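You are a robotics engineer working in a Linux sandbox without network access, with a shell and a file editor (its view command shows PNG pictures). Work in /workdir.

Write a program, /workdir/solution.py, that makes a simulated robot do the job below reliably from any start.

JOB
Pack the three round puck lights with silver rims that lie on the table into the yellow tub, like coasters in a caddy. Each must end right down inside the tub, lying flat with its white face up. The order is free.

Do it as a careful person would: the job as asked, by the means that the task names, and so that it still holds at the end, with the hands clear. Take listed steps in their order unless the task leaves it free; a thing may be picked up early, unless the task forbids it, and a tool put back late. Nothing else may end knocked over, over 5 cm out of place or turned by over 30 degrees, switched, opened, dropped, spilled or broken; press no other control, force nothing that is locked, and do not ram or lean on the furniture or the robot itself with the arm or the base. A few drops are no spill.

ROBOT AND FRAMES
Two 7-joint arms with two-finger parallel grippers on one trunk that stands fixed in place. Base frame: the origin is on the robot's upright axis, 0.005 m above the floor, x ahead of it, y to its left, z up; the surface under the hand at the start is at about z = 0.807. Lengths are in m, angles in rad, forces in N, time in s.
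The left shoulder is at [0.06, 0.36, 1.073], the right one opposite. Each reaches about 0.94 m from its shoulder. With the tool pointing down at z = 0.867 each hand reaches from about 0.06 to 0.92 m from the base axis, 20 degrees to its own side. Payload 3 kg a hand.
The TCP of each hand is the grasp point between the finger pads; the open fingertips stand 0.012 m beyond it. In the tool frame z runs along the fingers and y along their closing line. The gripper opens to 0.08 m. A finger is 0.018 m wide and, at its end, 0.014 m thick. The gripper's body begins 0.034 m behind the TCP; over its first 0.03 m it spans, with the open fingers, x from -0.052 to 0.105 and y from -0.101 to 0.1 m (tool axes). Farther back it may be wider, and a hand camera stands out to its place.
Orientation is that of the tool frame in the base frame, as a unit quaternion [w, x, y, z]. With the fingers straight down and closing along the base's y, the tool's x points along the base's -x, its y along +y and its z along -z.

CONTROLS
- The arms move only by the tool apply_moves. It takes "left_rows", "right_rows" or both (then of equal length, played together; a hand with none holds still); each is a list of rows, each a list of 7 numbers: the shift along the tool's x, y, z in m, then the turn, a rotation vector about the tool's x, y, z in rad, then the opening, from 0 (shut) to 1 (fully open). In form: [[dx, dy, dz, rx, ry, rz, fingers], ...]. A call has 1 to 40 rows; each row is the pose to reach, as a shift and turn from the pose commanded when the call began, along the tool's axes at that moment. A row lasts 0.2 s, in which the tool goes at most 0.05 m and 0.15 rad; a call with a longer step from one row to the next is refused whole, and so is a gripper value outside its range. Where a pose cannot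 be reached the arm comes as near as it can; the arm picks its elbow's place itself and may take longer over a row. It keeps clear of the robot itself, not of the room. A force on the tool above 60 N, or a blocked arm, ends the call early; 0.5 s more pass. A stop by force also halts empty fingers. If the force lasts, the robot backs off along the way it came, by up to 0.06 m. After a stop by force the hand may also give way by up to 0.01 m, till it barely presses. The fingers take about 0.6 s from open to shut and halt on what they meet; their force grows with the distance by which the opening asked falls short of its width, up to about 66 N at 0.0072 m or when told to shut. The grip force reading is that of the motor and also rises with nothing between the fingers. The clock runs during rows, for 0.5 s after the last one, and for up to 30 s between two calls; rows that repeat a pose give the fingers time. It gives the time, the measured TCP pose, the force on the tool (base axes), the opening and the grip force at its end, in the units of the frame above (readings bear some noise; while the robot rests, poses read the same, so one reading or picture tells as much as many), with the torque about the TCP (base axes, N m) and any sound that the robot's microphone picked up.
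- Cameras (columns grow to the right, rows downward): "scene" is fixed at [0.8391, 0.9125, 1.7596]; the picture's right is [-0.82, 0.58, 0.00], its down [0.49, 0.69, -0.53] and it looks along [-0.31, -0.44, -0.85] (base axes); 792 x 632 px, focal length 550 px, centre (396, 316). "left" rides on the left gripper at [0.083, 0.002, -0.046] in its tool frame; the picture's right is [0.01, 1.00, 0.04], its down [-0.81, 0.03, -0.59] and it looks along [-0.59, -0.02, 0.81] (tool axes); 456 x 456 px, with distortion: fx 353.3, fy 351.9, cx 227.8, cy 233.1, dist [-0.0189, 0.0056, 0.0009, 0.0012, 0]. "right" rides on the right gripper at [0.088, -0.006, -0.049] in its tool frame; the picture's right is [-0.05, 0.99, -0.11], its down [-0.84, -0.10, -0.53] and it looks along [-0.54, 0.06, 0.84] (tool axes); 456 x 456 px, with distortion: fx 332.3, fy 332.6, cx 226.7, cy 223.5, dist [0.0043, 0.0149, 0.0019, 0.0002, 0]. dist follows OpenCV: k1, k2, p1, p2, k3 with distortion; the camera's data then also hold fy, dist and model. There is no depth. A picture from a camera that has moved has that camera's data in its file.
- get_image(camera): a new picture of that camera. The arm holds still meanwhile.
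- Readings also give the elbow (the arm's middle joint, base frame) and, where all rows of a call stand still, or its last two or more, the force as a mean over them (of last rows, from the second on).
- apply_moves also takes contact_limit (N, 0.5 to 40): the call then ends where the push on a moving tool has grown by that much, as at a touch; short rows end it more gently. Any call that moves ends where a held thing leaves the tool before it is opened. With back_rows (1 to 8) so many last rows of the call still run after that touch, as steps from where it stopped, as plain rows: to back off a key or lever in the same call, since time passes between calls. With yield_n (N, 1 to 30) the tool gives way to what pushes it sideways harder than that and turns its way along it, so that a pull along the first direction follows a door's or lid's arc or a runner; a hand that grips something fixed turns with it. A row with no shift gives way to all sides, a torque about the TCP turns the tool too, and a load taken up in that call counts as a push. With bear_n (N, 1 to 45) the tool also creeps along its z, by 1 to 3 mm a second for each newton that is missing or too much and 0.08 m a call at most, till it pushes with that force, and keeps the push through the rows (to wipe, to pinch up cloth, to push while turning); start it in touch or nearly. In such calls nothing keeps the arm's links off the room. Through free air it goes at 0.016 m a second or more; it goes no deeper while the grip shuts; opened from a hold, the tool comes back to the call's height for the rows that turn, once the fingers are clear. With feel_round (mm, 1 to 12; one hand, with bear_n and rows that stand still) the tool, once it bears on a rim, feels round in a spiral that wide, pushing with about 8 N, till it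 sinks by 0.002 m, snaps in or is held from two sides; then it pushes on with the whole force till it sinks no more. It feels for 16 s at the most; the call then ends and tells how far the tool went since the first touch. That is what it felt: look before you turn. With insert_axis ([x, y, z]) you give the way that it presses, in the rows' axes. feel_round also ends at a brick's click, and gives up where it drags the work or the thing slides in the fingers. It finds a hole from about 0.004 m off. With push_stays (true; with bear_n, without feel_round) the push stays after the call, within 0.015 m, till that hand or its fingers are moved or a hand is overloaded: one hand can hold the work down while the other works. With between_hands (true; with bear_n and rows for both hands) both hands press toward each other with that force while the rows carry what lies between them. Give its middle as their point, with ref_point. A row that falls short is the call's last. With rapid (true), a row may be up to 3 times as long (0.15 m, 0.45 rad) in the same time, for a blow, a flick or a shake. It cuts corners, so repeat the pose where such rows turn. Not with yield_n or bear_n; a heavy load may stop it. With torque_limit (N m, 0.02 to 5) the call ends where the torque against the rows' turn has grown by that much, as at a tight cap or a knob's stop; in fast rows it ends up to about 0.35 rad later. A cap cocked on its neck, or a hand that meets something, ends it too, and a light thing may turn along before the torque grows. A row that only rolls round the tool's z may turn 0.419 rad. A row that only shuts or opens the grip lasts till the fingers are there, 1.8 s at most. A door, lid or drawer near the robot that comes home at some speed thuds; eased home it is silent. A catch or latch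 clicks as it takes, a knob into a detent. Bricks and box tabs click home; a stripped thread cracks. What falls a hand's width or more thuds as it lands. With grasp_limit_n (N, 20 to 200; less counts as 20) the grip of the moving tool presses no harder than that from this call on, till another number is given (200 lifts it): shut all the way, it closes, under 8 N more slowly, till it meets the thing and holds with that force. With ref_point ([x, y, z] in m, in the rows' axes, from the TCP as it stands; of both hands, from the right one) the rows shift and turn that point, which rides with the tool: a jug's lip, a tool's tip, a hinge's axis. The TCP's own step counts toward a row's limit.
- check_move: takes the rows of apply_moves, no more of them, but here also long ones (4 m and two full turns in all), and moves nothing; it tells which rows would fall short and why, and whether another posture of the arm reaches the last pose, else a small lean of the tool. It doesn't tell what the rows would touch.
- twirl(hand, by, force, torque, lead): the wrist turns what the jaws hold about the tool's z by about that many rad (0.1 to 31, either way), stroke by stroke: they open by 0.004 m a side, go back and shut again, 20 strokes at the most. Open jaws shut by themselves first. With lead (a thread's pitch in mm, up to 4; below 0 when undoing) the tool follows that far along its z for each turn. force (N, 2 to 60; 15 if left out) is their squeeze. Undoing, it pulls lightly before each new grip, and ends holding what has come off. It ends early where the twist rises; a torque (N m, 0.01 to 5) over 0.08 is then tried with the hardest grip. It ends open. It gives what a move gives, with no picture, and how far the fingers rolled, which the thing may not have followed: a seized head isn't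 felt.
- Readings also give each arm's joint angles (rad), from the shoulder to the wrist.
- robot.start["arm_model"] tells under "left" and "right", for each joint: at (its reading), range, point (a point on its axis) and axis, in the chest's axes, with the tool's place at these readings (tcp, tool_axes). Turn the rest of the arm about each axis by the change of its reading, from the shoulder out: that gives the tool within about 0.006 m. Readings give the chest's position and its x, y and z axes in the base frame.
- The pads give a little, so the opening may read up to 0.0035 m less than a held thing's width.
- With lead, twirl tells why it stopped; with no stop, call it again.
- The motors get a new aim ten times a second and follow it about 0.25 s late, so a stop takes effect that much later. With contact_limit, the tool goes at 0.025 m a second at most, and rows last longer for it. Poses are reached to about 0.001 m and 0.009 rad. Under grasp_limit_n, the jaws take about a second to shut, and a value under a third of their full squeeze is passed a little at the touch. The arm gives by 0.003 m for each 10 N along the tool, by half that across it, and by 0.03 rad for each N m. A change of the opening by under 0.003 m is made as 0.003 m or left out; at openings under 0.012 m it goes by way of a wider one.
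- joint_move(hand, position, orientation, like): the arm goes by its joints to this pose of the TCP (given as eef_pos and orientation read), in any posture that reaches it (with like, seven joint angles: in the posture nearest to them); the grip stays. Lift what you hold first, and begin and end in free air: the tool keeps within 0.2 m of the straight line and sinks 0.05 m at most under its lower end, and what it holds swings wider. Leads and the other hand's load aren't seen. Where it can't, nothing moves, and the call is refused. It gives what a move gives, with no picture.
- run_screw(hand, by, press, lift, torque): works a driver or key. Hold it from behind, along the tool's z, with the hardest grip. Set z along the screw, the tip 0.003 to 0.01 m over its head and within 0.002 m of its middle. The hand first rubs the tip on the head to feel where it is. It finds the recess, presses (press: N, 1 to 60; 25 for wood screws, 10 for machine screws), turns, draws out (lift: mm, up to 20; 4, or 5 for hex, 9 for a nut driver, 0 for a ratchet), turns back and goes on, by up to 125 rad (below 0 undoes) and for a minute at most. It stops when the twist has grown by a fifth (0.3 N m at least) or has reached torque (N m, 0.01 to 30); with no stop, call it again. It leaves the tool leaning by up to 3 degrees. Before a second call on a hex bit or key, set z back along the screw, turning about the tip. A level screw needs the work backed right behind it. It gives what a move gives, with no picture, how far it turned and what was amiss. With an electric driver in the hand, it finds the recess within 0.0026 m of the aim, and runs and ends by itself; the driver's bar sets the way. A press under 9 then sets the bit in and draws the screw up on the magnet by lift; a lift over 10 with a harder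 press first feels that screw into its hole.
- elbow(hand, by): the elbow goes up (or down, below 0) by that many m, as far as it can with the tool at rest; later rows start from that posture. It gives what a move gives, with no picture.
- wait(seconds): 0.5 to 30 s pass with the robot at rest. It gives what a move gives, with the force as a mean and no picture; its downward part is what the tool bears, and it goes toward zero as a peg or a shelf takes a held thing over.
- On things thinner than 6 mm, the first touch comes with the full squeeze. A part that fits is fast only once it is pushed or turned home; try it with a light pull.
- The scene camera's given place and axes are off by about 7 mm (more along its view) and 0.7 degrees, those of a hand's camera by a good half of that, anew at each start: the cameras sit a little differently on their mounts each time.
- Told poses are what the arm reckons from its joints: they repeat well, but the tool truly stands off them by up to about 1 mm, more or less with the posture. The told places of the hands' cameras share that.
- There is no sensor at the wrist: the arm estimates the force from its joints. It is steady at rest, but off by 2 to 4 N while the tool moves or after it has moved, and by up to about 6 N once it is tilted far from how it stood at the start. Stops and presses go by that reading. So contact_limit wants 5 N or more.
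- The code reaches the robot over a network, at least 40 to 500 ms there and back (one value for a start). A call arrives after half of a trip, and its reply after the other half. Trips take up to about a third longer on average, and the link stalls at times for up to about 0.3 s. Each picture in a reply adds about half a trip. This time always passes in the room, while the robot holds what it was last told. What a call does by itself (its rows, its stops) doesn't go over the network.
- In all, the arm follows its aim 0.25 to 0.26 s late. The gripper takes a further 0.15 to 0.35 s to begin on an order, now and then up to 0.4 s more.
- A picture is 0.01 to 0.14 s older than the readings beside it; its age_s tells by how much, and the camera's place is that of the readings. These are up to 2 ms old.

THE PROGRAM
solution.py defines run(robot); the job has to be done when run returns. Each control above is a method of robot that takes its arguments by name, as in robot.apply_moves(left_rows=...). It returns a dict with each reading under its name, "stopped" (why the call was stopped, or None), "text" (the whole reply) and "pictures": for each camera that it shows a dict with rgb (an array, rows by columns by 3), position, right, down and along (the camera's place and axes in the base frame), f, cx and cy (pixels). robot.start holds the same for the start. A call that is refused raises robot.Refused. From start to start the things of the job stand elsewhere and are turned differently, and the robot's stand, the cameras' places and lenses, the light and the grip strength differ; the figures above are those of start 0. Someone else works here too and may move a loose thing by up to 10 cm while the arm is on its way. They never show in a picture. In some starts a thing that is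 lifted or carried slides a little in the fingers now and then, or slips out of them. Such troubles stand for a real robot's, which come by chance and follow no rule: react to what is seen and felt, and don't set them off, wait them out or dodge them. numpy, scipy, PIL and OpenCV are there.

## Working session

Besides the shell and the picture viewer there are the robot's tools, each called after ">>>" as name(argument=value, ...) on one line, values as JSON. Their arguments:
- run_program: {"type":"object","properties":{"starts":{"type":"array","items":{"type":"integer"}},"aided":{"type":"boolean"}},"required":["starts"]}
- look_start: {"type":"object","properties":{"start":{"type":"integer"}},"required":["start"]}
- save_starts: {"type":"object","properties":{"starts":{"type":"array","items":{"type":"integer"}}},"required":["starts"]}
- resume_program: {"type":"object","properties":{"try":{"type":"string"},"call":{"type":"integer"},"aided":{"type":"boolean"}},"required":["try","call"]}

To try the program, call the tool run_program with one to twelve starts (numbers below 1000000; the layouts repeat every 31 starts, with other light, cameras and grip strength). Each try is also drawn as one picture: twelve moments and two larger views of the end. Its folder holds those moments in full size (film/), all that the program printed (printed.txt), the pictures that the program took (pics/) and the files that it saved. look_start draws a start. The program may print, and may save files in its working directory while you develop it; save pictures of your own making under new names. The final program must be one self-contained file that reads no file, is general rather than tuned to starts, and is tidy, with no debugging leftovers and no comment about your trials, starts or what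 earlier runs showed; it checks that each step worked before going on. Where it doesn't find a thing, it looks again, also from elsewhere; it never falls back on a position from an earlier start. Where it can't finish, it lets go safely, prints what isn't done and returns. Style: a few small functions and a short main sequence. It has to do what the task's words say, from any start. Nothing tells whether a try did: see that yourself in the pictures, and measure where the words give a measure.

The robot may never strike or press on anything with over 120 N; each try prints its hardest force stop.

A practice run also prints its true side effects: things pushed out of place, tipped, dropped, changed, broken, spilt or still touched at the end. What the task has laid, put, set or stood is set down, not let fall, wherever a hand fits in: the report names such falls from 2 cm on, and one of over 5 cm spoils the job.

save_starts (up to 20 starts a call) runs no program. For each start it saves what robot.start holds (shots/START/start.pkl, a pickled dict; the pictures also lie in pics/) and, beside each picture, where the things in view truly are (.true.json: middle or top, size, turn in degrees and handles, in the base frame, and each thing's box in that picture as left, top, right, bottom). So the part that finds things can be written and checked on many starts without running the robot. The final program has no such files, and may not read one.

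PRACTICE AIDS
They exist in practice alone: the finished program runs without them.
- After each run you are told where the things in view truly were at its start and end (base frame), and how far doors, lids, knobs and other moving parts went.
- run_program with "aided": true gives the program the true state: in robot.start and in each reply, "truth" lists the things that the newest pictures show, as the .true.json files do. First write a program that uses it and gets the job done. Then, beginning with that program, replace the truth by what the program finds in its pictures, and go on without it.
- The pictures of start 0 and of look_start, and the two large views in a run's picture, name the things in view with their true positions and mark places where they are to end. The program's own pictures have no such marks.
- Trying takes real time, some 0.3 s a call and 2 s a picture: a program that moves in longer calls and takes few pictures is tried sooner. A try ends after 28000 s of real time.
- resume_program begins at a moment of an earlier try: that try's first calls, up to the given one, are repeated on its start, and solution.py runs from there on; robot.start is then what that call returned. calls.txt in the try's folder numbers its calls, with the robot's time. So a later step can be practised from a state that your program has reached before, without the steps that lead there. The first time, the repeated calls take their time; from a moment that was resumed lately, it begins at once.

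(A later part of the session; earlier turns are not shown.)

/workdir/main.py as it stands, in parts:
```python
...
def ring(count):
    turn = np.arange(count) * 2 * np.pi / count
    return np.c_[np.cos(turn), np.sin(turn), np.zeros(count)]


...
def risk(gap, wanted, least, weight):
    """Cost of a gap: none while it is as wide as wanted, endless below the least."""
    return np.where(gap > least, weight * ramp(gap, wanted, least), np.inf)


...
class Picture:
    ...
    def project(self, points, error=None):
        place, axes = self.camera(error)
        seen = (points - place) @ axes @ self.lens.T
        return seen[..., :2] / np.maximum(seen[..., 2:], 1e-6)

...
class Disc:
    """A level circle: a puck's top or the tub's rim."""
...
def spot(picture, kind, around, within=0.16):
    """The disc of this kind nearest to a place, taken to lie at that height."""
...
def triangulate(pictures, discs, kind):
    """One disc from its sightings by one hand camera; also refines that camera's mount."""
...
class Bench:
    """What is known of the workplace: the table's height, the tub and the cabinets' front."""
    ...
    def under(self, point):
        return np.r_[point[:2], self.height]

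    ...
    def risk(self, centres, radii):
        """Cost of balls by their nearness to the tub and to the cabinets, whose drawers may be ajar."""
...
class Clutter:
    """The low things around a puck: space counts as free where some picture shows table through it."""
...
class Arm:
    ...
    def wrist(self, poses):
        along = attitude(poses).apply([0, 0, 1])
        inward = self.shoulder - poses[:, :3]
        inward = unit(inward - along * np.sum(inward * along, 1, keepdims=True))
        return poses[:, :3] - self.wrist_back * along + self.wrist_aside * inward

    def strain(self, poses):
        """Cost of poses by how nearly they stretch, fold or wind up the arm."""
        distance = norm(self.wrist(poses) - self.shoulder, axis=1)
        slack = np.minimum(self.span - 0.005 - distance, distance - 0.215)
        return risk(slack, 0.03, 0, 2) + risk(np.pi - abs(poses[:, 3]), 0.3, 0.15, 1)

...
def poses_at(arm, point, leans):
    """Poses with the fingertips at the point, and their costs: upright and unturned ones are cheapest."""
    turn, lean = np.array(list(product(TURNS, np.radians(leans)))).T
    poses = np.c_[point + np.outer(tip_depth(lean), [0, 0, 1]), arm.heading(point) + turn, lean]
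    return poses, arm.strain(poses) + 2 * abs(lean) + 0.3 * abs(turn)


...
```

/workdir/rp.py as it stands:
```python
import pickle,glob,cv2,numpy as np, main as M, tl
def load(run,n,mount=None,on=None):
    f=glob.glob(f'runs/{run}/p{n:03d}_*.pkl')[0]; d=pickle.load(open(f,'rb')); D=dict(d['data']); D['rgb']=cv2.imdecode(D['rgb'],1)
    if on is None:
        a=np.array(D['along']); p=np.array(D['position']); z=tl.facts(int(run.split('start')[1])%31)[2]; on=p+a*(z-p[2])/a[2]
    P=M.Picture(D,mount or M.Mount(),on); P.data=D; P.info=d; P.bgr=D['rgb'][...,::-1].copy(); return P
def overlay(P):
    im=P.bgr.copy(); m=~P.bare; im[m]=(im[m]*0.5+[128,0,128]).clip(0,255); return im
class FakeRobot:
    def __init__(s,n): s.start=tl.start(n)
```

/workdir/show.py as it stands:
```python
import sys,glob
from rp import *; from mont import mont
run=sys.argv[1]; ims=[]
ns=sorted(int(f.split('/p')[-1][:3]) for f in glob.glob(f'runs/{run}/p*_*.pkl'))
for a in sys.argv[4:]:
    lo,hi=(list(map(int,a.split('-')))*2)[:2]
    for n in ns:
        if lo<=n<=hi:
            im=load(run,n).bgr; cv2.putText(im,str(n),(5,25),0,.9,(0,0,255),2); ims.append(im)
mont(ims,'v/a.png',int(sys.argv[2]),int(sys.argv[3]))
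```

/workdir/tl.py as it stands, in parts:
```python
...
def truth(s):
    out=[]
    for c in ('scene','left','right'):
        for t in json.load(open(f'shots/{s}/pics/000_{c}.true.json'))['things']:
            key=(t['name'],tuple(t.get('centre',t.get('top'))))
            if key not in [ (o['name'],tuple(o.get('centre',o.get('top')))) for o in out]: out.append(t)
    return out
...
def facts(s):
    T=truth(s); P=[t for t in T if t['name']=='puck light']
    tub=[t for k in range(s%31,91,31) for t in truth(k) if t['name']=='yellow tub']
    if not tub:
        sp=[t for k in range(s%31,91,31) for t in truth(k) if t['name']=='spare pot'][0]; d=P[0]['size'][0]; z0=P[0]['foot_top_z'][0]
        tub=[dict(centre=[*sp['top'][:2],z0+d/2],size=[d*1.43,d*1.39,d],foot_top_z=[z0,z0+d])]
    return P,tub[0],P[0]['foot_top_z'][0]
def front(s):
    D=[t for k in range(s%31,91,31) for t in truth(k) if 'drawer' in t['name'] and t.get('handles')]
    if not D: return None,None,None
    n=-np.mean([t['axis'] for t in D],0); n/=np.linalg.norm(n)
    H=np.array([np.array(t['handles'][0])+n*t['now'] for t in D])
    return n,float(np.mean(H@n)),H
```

View /workdir/v/a.png

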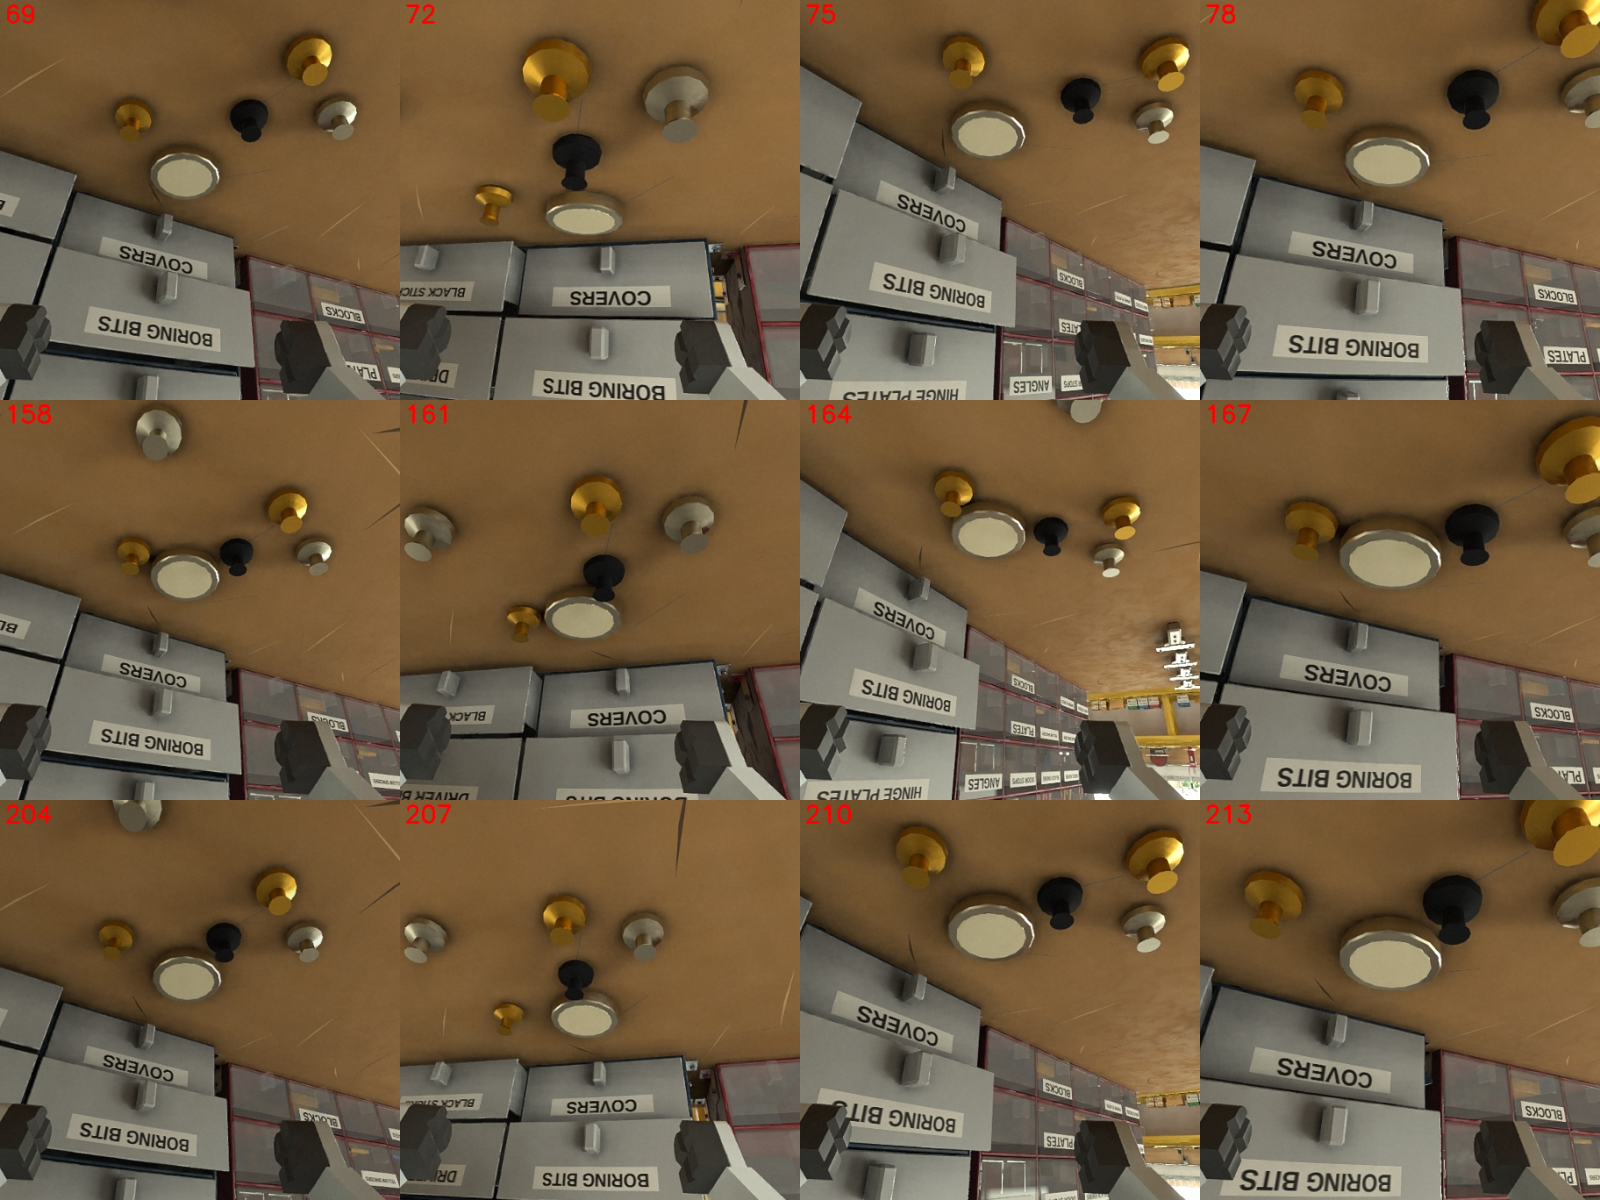

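```bash
cd /workdir && cat > t_cost.py <<'EOF'
import sys
from rp import *
np.set_printoptions(precision=3,suppress=True,linewidth=200)
run=sys.argv[1]; s=int(run.split('start')[1])
P,tub,z=tl.facts(s%31); n,fr,H=tl.front(s)
print('true front',np.degrees(np.arctan2(n[1],n[0])),fr, 'z',z)
for t in tl.truth(s):
    if 'drawer' in t['name']: print(t['name'],t.get('now'),t.get('handles'))
b=M.Bench(0.9125); a=np.radians(-40); b.ahead=np.array([np.cos(a),np.sin(a),0]); b.front=0.728
b.tub=M.Disc(np.r_[tub['centre'][:2],tub['foot_top_z'][1]],tub['size'][0]/2)
arm=M.Arm(FakeRobot(s),'left',b)
for first in map(int,sys.argv[2:]):
    pics=[load(run,first+3*k,arm.mount,[0.92,0.08,b.height]) for k in range(4)]
    ds=[M.spot(p,M.PUCK,np.array([0.92,0.08,b.height+0.012])) for p in pics]
    puck=M.triangulate(pics,ds,M.PUCK); cl=M.Clutter(b,pics,puck)
    print(first,puck,'gap',b.front-puck.centre@b.ahead)
    poses,c0=M.poses_at(arm,b.under(puck.centre),(0,10,18,24,30))
    st=arm.strain(poses); rb=arm.risk(poses,b); rc=np.maximum(arm.risk(poses,cl),arm.risk(poses+0.012*M.UP,cl)); rf=arm.risk(poses,cl,M.FINGERS)
    ok=np.isfinite(st)
    for i in np.argsort(np.minimum(st,20)+np.minimum(rb,20)+np.minimum(rc,20))[:7]:
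        print('   ',np.degrees(poses[i,3:]).round(),'base %.2f strain %.2f bench %.2f clutter %.2f fingers %.2f'%(c0[i],st[i],rb[i],rc[i],rf[i]), 'slack %.3f'%(arm.span-np.linalg.norm(arm.wrist(poses[i:i+1])-arm.shoulder)))
EOF
python3 t_cost.py 009_start26 69 92 158 181 204
```

```text
true front -39.732302871955774 0.739119933699506 z 0.912
puck lights drawer 0.0 [[0.734, -0.273, 1.186]]
switches drawer -0.0 [[0.734, -0.273, 1.104]]
blue parts cabinet ninth drawer 0.0286 [[0.712, -0.255, 1.022]]
blue parts cabinet twelfth drawer 0.0297 [[0.711, -0.254, 0.94]]
long pulls drawer 0.0257 [[0.846, -0.099, 1.186]]
corner blocks drawer 0.0 [[0.866, -0.115, 1.104]]
69 Disc(centre=array([0.941, 0.08 , 0.924]), radius=np.float64(0.03398985365934156), score=1.0) gap 0.05815926789040926
    [-58.  18.] base inf strain inf bench 6.60 clutter 2.43 fingers 1.50 slack -0.073
    [-58.  10.] base inf strain inf bench 7.60 clutter 2.28 fingers 1.51 slack -0.092
    [-48.   0.] base inf strain inf bench inf clutter 2.36 fingers 0.40 slack -0.120
    [-28.  30.] base inf strain inf bench 5.05 clutter inf fingers 1.22 slack -0.027
    [-48.  30.] base inf strain inf bench 5.05 clutter inf fingers 0.92 slack -0.038
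    [-38.  30.] base inf strain inf bench 5.05 clutter inf fingers 0.04 slack -0.031
    [-58.  30.] base inf strain inf bench 5.47 clutter inf fingers 1.63 slack -0.047
92 Disc(centre=array([0.927, 0.095, 0.925]), radius=np.float64(0.03386711584962917), score=1.0) gap 0.07884278972252512
    [-37.   0.] base inf strain inf bench 6.41 clutter 1.64 fingers 1.14 slack -0.102
    [-47.   0.] base inf strain inf bench 6.39 clutter 2.21 fingers 2.21 slack -0.102
    [-27.  30.] base inf strain inf bench 2.51 clutter inf fingers 1.24 slack -0.009
    [-47.  30.] base inf strain inf bench 2.51 clutter inf fingers inf slack -0.020
    [-37.  30.] base inf strain inf bench 2.51 clutter inf fingers 2.44 slack -0.013
    [-57.  30.] base inf strain inf bench 2.87 clutter inf fingers inf slack -0.029
    [-57.  24.] base inf strain inf bench 3.29 clutter inf fingers inf slack -0.041
158 Disc(centre=array([0.907, 0.095, 0.925]), radius=np.float64(0.03393748344318501), score=1.0) gap 0.09430423435870383
    [-27.  30.] base 2.76 strain 1.66 bench 0.60 clutter inf fingers inf slack 0.010
    [-37.  30.] base 3.08 strain 1.92 bench 0.60 clutter inf fingers inf slack 0.006
    [-17.  30.] base 2.63 strain 1.58 bench 1.49 clutter inf fingers inf slack 0.011
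    [-7. 30.] base 2.76 strain 1.66 bench 3.18 clutter inf fingers 2.16 slack 0.010
    [ 3. 30.] base 3.08 strain 1.92 bench 4.92 clutter inf fingers inf slack 0.006
    [-87.  10.] base inf strain inf bench 7.24 clutter 2.32 fingers 1.73 slack -0.071
    [-47.  30.] base inf strain inf bench 0.60 clutter inf fingers inf slack -0.000
181 Disc(centre=array([0.916, 0.092, 0.925]), radius=np.float64(0.03394988906671336), score=1.0) gap 0.0855131066611059
    [-27.  30.] base inf strain inf bench 1.69 clutter inf fingers inf slack 0.001
    [-47.  30.] base inf strain inf bench 1.69 clutter inf fingers inf slack -0.010
    [-37.  30.] base inf strain inf bench 1.69 clutter inf fingers inf slack -0.003
    [-57.  30.] base inf strain inf bench 2.08 clutter inf fingers inf slack -0.019
    [-57.  24.] base inf strain inf bench 2.47 clutter inf fingers inf slack -0.031
    [-27.  24.] base inf strain inf bench 2.48 clutter inf fingers inf slack -0.014
    [-47.  24.] base inf strain inf bench 2.50 clutter inf fingers inf slack -0.023
204 Disc(centre=array([0.929, 0.107, 0.925]), radius=np.float64(0.03386679751528468), score=1.0) gap 0.08467111682843864
    [-46.   0.] base inf strain inf bench 5.68 clutter 1.48 fingers 1.48 slack -0.100
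    [-36.   0.] base inf strain inf bench 5.69 clutter 1.54 fingers 0.80 slack -0.100
    [-76.  10.] base inf strain inf bench 6.85 clutter 2.08 fingers 0.75 slack -0.083
    [-46.  30.] base inf strain inf bench 1.79 clutter inf fingers 1.47 slack -0.018
    [-36.  30.] base inf strain inf bench 1.79 clutter inf fingers 1.33 slack -0.012
    [-26.  30.] base inf strain inf bench 1.84 clutter inf fingers 0.84 slack -0.008
    [-56.  30.] base inf strain inf bench 2.08 clutter inf fingers 1.13 slack -0.027
```

```bash
cd /workdir && cat t_held.py; grep -E "pick|put_in_tub" runs/009_start{0,2,4,19,23,26}/printed.txt | sed 's/ | .*//' | cut -c1-120 | head -60
```

```text
import glob,re
from rp import *; from mont import mont
from dataclasses import replace
np.set_printoptions(precision=4,suppress=True,linewidth=200)
MOUTH=M.Kind("mouth",lambda p:-1.5*p.light,(0.034,0.066),False,0.2,0.001)
STACK=M.Kind("stack",lambda p:1.5*p.light,(0.024,0.044),False,0.5,0.0005)
def tr(P,name): return [np.array(t['centre']) for t in P.info['truth'] if t['name']==name]
for run in ('008_start0','008_start2','008_start26'):
    s=int(run.split('start')[1]); PP,T,z0=tl.facts(s); d,h=PP[0]['size'][0],PP[0]['size'][2]; rim=T['foot_top_z'][1]; R=np.mean(T['size'][:2])/2
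    print(run,'d',d,h,'R',R)
    ends=[int(m) for m in re.findall(r'> put_in_tub #\d+-(\d+)',open(f'runs/{run}/printed.txt').read())]
    ns=sorted(int(f.split('/p')[-1][:3]) for f in glob.glob(f'runs/{run}/p*_*.pkl'))
    mt=M.Mount(); e=re.findall(r"'cost [\d.]+', array\((\[.*?\])",open(f'runs/{run}/printed.txt').read()); mt.error=np.array(eval(e[2])); mt.trust=mt.trust*3
    for e in ends:
        a=[n for n in ns if n<e][-3:]+[n for n in ns if n>e][:2]
        on=[*T['centre'][:2],z0]
        ps=[load(run,n,mt,on) for n in a]
        for P in ps[1:3]:
            tcp=np.array(P.info['reply'][P.info['cam']+'_eef_pos']); t=min(tr(P,'puck light'),key=lambda c:np.linalg.norm(c-tcp))+[0,0,h/2-.001]
            try: D=M.spot(P,replace(M.PUCK,radii=(d/2-.001,d/2+.0015),least_score=0.21),t,0.03); print('  held',D.centre-t,round(D.radius,4),round(D.score,2), M.find_discs(P,replace(M.PUCK,radii=(d/2,d/2+.0005)),t,0.08)[0].centre-t)
            except M.Setback as x: print(x)
        P=ps[2]; t=np.r_[tr(P,'yellow tub')[0][:2],rim]
        try: D=M.spot(P,replace(MOUTH,radii=(R-0.005,R)),t,0.03); print('  mouth',D.centre-t,round(D.radius,4),round(D.score,2))
        except M.Setback as x: print(x)
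        ds=[M.spot(P,STACK,np.r_[t[:2],z0+0.028],0.025) for P in ps[3:]]
        D=M.triangulate(ps[3:],ds,STACK); print('  stack',D.centre,round(D.radius,4),[round(x.score,2) for x in ds],'n=%.2f'%((D.centre[2]-z0-0.004)/h),[c for c in tr(ps[4],'puck light') if np.linalg.norm(c-t)<0.07])
runs/009_start0/printed.txt:  > pick #35-45 (array([0.4958, 0.7427, 0.8199, 0.7302, 0.0045]), 'table 0.8066')
runs/009_start0/printed.txt:  > put_in_tub #45-55 (None, 'table 0.8066')
runs/009_start0/printed.txt:  > pick #78-88 (array([0.6152, 0.9206, 0.8223, 0.6189, 0.3156]), 'table 0.8063')
runs/009_start0/printed.txt:  > put_in_tub #88-99 (None, 'table 0.8063')
runs/009_start0/printed.txt:  > pick #145-155 (array([0.6154, 0.1752, 0.8206, 0.2023, 0.004 ]), 'table 0.8072')
runs/009_start0/printed.txt:  > put_in_tub #155-165 (None, 'table 0.8072')
runs/009_start2/printed.txt:  > pick #35-45 (array([0.4625, 0.8431, 0.9429, 0.8826, 0.0045]), 'table 0.9294')
runs/009_start2/printed.txt:  ! put_in_tub #45-46 stopped in row 4 (left hand): the held thing left the tool; the comman
runs/009_start2/printed.txt:  > pick #62-72 (array([0.4311, 0.593 , 0.9425, 0.5613, 0.    ]), 'table 0.9290')
runs/009_start2/printed.txt:  ! put_in_tub #72-73 stopped in row 5 (left hand): the held thing left the tool; the comman
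runs/009_start2/printed.txt:  > pick #88-98 (array([0.4601, 0.8439, 0.943 , 0.8799, 0.0017]), 'table 0.9293')
runs/009_start2/printed.txt:  > put_in_tub #98-108 (None, 'table 0.9293')
runs/009_start2/printed.txt:  > pick #131-141 (array([0.4285, 0.592 , 0.9428, 0.5613, 0.0006]), 'table 0.9291')
runs/009_start2/printed.txt:  > put_in_tub #141-151 (None, 'table 0.9291')
runs/009_start2/printed.txt:  > pick #174-184 (array([ 0.4186,  0.1098,  0.9429, -0.6113, -0.0012]), 'table 0.9295')
runs/009_start2/printed.txt:  > put_in_tub #184-194 (None, 'table 0.9295')
runs/009_start4/printed.txt:  > pick #35-45 (array([ 0.5795, -0.8683,  0.8351, -0.7751, -0.0056]), 'table 0.8220')
runs/009_start4/printed.txt:  > put_in_tub #45-55 (None, 'table 0.8220')
runs/009_start4/printed.txt:  > pick #78-88 (array([ 0.6641, -0.1863,  0.835 , -0.5923, -0.    ]), 'table 0.8213')
runs/009_start4/printed.txt:  > put_in_tub #88-98 (None, 'table 0.8213')
runs/009_start4/printed.txt:  > pick #121-131 (array([ 0.4455, -0.4744,  0.8373, -0.6355,  0.1761]), 'table 0.8222')
runs/009_start4/printed.txt:  > put_in_tub #131-141 (None, 'table 0.8222')
runs/009_start19/printed.txt:  > pick #35-45 (array([0.4923, 0.8644, 0.9623, 0.8584, 0.    ]), 'table 0.9490')
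runs/009_start19/printed.txt:  > put_in_tub #45-55 (None, 'table 0.9490')
runs/009_start19/printed.txt:  > pick #78-88 (array([ 0.3492,  0.0148,  0.9627, -0.8736, -0.0001]), 'table 0.9492')
runs/009_start19/printed.txt:  > put_in_tub #88-98 (None, 'table 0.9492')
runs/009_start19/printed.txt:  > pick #121-131 (array([0.2793, 0.6599, 0.9629, 0.9398, 0.0081]), 'table 0.9490')
runs/009_start19/printed.txt:  > put_in_tub #131-141 (None, 'table 0.9490')
runs/009_start23/printed.txt:  > pick #35-45 (array([ 0.3923,  0.299 ,  0.9515, -0.1743,  0.006 ]), 'table 0.9378')
runs/009_start23/printed.txt:  > put_in_tub #45-55 (None, 'table 0.9378')
runs/009_start23/printed.txt:  > pick #78-88 (array([ 0.6155,  0.6611,  0.9535, -0.0263,  0.3112]), 'table 0.9378')
runs/009_start23/printed.txt:  > put_in_tub #88-99 (None, 'table 0.9378')
runs/009_start23/printed.txt:  > pick #122-132 (array([ 0.4242, -0.0704,  0.9514, -0.8602, -0.0055]), 'table 0.9381')
runs/009_start23/printed.txt:  ! put_in_tub #132-135 stopped in row 5 (left hand): the held thing left the tool; the com
runs/009_start23/printed.txt:  > pick #150-160 (array([ 0.3794,  0.0049,  0.9512, -0.8405,  0.0016]), 'table 0.9378')
runs/009_start23/printed.txt:  ! put_in_tub #160-161 stopped in row 5 (left hand): the held thing left the tool; the com
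runs/009_start23/printed.txt:  > pick #177-187 (array([ 0.381 ,  0.0059,  0.9515, -0.8342,  0.0043]), 'table 0.9381')
runs/009_start23/printed.txt:  ! put_in_tub #187-188 stopped in row 5 (left hand): the held thing left the tool; the com
runs/009_start23/printed.txt:  > pick #203-213 (array([ 0.3812,  0.0052,  0.9512, -0.8342, -0.0008]), 'table 0.9378')
runs/009_start23/printed.txt:  ! put_in_tub #213-214 stopped in row 5 (left hand): the held thing left the tool; the com
runs/009_start23/printed.txt:  > pick #229-239 (array([ 0.3805,  0.0052,  0.9513, -0.8432, -0.0008]), 'table 0.9378')
runs/009_start23/printed.txt:  ! put_in_tub #239-246 the touch did not come at the expected height
runs/009_start23/printed.txt:  > pick #286-296 (array([ 0.3804,  0.0057,  0.9515, -0.8405, -0.0024]), 'table 0.9380')
runs/009_start23/printed.txt:  ! put_in_tub #296-299 stopped in row 4 (left hand): the held thing left the tool; the com
runs/009_start23/printed.txt:  > pick #314-324 (array([ 0.3529,  0.0495,  0.9516, -0.4701, -0.0039]), 'table 0.9382')
runs/009_start23/printed.txt:  ! put_in_tub #324-325 stopped in row 4 (left hand): the held thing left the tool; the com
runs/009_start26/printed.txt:  > pick #35-45 (array([0.685 , 0.3176, 0.9266, 0.281 , 0.0008]), 'table 0.9125')
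runs/009_start26/printed.txt:  > put_in_tub #45-55 (None, 'table 0.9125')
runs/009_start26/printed.txt:  > pick #124-134 (array([ 0.3012, -0.1712,  0.9261, -1.1477, -0.0044]), 'table 0.9126')
runs/009_start26/printed.txt:  > put_in_tub #134-144 (None, 'table 0.9126')
```

```bash
cd /workdir && python3 show.py 009_start26 4 400 38-64
```

```text
(no output)
```

View /workdir/v/a.png

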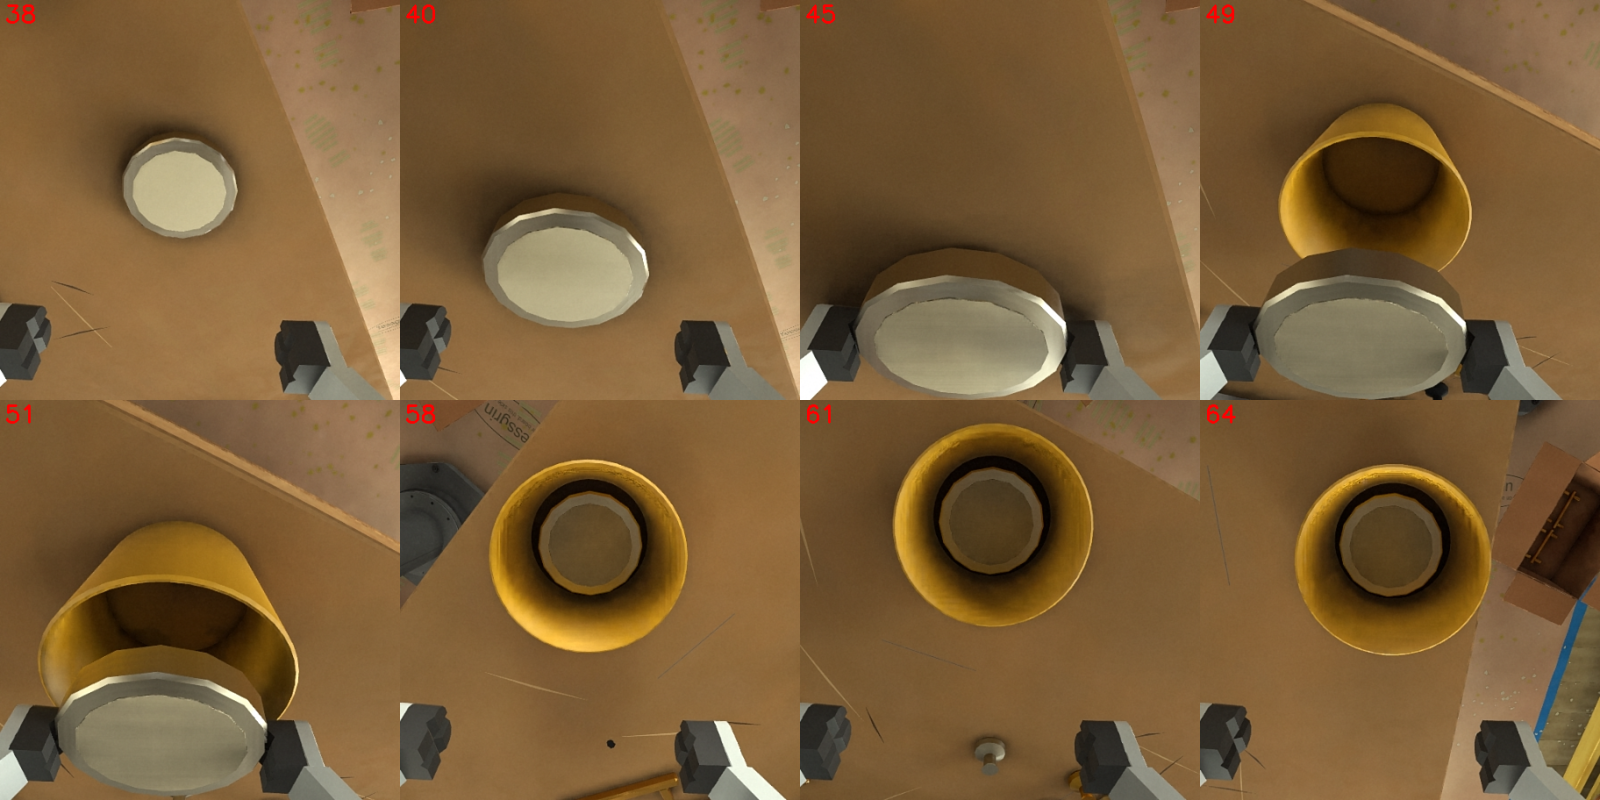

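```bash
cd /workdir && cat > t_slid.py <<'EOF'
import glob,re,sys
from rp import *
from scipy import ndimage
np.set_printoptions(precision=4,suppress=True,linewidth=200)
def edges(p): return np.sqrt(ndimage.gaussian_gradient_magnitude(p.light,1.0))
for d in sorted(glob.glob('runs/%s_*'%sys.argv[1])):
    run=d[5:]; txt=open(d+'/printed.txt').read()
    ns=sorted(int(re.search(r'/p(\d+)_',f).group(1)) for f in glob.glob(f'{d}/p*_*.pkl'))
    for a,b in re.findall(r'put_in_tub #(\d+)-(\d+)',txt):
        k=[n for n in ns if int(a)<=n<=int(b)]
        if len(k)<2: continue
        ps=[load(run,n) for n in k]
        def held(P):
            tcp=np.array(P.info['reply'][P.info['cam']+'_eef_pos']); t=min([t for t in P.info['truth'] if t['name']=='puck light'],key=lambda t:np.linalg.norm(t['centre']-tcp)); return t,np.array(t['centre'])-tcp
        t,off=held(ps[0]); R=t['size'][0]/2; c=np.array(t['centre'])+[0,0,t['size'][2]/2]
        top=(c+M.ring(200)[:,None]*np.linspace(0.6,1,20)[:,None]*R).reshape(-1,3)
        u,v=ps[0].project(top).T; A=ndimage.map_coordinates(edges(ps[0]),[v,u],order=1,mode='nearest')
        out=[]
        for P in ps[1:]:
            E=edges(P); f=np.array([np.corrcoef(A,ndimage.map_coordinates(E,[v+s,u],order=1,mode='nearest'))[0,1] for s in range(-40,41)])
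            g=f.copy(); g[32:49]=-1
            out.append('shift %d corr %.2f other %.2f dz %.4f tilt %s'%(f.argmax()-40,f.max(),g.max(),held(P)[1][2]-off[2],held(P)[0].get('tilt')))
        print(run,k,*out,sep=' | ')
EOF
python3 t_slid.py 009
```

```text
009_start0 | [45, 49, 51] | shift 0 corr 0.66 other 0.20 dz 0.0003 tilt 0 | shift 0 corr 0.74 other 0.23 dz 0.0002 tilt 0
009_start0 | [88, 93, 95] | shift 2 corr 0.48 other 0.32 dz 0.0003 tilt 0 | shift 2 corr 0.46 other 0.31 dz 0.0003 tilt 0
009_start0 | [155, 159, 161] | shift 0 corr 0.72 other 0.23 dz -0.0002 tilt 0 | shift 0 corr 0.75 other 0.23 dz 0.0006 tilt 0
009_start19 | [45, 49, 51] | shift 0 corr 0.87 other 0.28 dz 0.0000 tilt 0 | shift 0 corr 0.87 other 0.30 dz -0.0004 tilt 0
009_start19 | [88, 92, 94] | shift 0 corr 0.82 other 0.32 dz 0.0003 tilt 0 | shift 0 corr 0.83 other 0.32 dz 0.0004 tilt 0
009_start19 | [131, 135, 137] | shift 0 corr 0.82 other 0.37 dz 0.0007 tilt 0 | shift 0 corr 0.82 other 0.39 dz 0.0004 tilt 0
009_start2 | [98, 102, 104] | shift 0 corr 0.83 other 0.47 dz 0.0006 tilt 0 | shift 0 corr 0.85 other 0.47 dz -0.0005 tilt 1
009_start2 | [141, 145, 147] | shift 0 corr 0.89 other 0.44 dz 0.0000 tilt 0 | shift 0 corr 0.90 other 0.44 dz 0.0007 tilt 0
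009_start2 | [184, 188, 190] | shift 0 corr 0.84 other 0.46 dz -0.0005 tilt 0 | shift 0 corr 0.84 other 0.47 dz -0.0000 tilt 0
009_start23 | [45, 49, 51] | shift 0 corr 0.83 other 0.26 dz 0.0000 tilt 0 | shift 0 corr 0.82 other 0.25 dz -0.0006 tilt 1
009_start23 | [88, 93, 95] | shift -6 corr 0.55 other 0.38 dz -0.0009 tilt 0 | shift -5 corr 0.55 other 0.37 dz -0.0009 tilt 1
009_start23 | [239, 243, 245] | shift 0 corr 0.86 other 0.36 dz 0.0001 tilt 0 | shift -10 corr 0.68 other 0.68 dz -0.0030 tilt 0
009_start26 | [45, 49, 51] | shift 0 corr 0.74 other 0.38 dz 0.0006 tilt 0 | shift -4 corr 0.71 other 0.30 dz -0.0014 tilt 0
009_start26 | [134, 138, 140] | shift 0 corr 0.68 other 0.27 dz -0.0000 tilt 0 | shift 0 corr 0.72 other 0.37 dz 0.0003 tilt 0
009_start4 | [45, 49, 51] | shift 0 corr 0.88 other 0.57 dz -0.0003 tilt 0 | shift 0 corr 0.87 other 0.57 dz -0.0002 tilt 0
009_start4 | [88, 92, 94] | shift 0 corr 0.85 other 0.47 dz -0.0003 tilt 0 | shift 0 corr 0.86 other 0.47 dz -0.0011 tilt 0
009_start4 | [131, 135, 137] | shift 0 corr 0.87 other 0.44 dz 0.0001 tilt 0 | shift 0 corr 0.90 other 0.43 dz 0.0001 tilt 0
```

```bash
cd /workdir && cat > t_count.py <<'EOF'
import glob,re,sys
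import numpy as np, tl
for d in sorted(glob.glob('runs/%s_*'%sys.argv[1])):
    L=open(d+'/printed.txt').read().split('\n')
    for i,l in enumerate(L):
        if l.startswith('  > count_packed'):
            tri=[x for x in L[:i] if x.startswith('  > triangulate')]
            def g(x): return [float(v) for v in re.findall(r'-?\d+\.\d*',x.split("',",1)[1])[:5]]
            pk=[g(x) for x in tri if "('puck'" in x][-1]; tb=g(tri[-2]); st=g(tri[-1])
            T=np.array(eval(re.findall(r'T(\[.*?\])',l.split('|')[1])[0])); P=[np.array(eval(p)) for p in re.findall(r'P(\[.*?\])',l.split('|')[1])]
            P=[p for p in P if np.linalg.norm(p[:2]-T[:2])<0.03]; z=float(re.findall(r'table (\d\.\d+)','\n'.join(L[:i]))[-1])
            top=max(p[2] for p in P)+0.187*pk[3]; rim=2*T[2]-z
            sc=[re.findall(r'(\d\.\d+)\) \|',x)[0] for x in L[:i] if 'spot' in x and 'packed' in x][-3:]
            print(d[5:],len(P),l.split()[3][:5],'rim err %.4f top err %.4f r %.4f/%.4f cost %.1f %.1f'%(tb[2]-rim,st[2]-top,st[3],pk[3],tb[4],st[4]),sc,'n by z %.2f'%((st[2]-z-0.004)/(0.37*pk[3])),'true %.2f'%((top-z-0.004)/(0.37*pk[3])))
EOF
python3 t_count.py 009
```

```text
009_start0 1 0.809 rim err -0.0014 top err -0.0020 r 0.0339/0.0340 cost 0.4 0.2 ['1.0', '1.0', '1.0'] n by z 0.86 true 1.01
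009_start0 2 1.802 rim err -0.0005 top err -0.0015 r 0.0343/0.0341 cost 0.6 0.2 ['1.0', '1.0', '1.0'] n by z 1.95 true 2.07
009_start0 2 2.820 rim err -0.0002 top err -0.0012 r 0.0342/0.0343 cost 0.5 0.4 ['0.97', '1.0', '1.0'] n by z 2.92 true 3.01
009_start19 1 1.300 rim err 0.0018 top err 0.0026 r 0.0371/0.0387 cost 0.8 0.4 ['1.0', '1.0', '1.0'] n by z 1.24 true 1.06
009_start19 2 2.319 rim err 0.0028 top err 0.0035 r 0.0368/0.0377 cost 0.0 0.1 ['1.0', '0.99', '1.0'] n by z 2.32 true 2.07
009_start19 2 3.156 rim err 0.0025 top err 0.0022 r 0.0368/0.0380 cost 0.1 0.4 ['1.0', '0.88', '1.0'] n by z 3.15 true 2.99
009_start2 1 0.908 rim err 0.0000 top err -0.0014 r 0.0354/0.0355 cost 0.5 0.1 ['1.0', '1.0', '1.0'] n by z 0.91 true 1.02
009_start2 2 1.947 rim err 0.0003 top err -0.0004 r 0.0368/0.0358 cost 0.3 4.3 ['0.97', '0.97', '1.0'] n by z 1.98 true 2.01
009_start2 3 2.570 rim err 0.0017 top err -0.0037 r 0.0364/0.0359 cost 0.1 0.8 ['1.0', '1.0', '1.0'] n by z 2.67 true 2.95
009_start23 1 1.308 rim err 0.0038 top err 0.0047 r 0.0332/0.0344 cost 0.4 0.3 ['1.0', '1.0', '1.0'] n by z 1.44 true 1.07
009_start23 2 1.202 rim err 0.0021 top err -0.0392 r 0.0336/0.0349 cost 0.3 0.3 ['0.69', '0.64', '0.64'] n by z 1.20 true 4.24
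009_start26 1 0.743 rim err -0.0009 top err -0.0025 r 0.0338/0.0337 cost 0.1 0.1 ['1.0', '1.0', '1.0'] n by z 0.75 true 0.95
009_start26 2 1.749 rim err 0.0006 top err -0.0015 r 0.0337/0.0337 cost 0.7 0.2 ['1.0', '1.0', '1.0'] n by z 1.86 true 1.98
009_start4 1 1.155 rim err 0.0005 top err 0.0003 r 0.0346/0.0347 cost 0.0 0.3 ['1.0', '1.0', '1.0'] n by z 1.07 true 1.05
009_start4 2 2.179 rim err -0.0005 top err -0.0003 r 0.0351/0.0350 cost 0.2 0.2 ['1.0', '1.0', '0.99'] n by z 2.08 true 2.10
009_start4 2 3.180 rim err 0.0004 top err 0.0003 r 0.0351/0.0347 cost 0.1 0.3 ['1.0', '1.0', '1.0'] n by z 3.08 true 3.06
```

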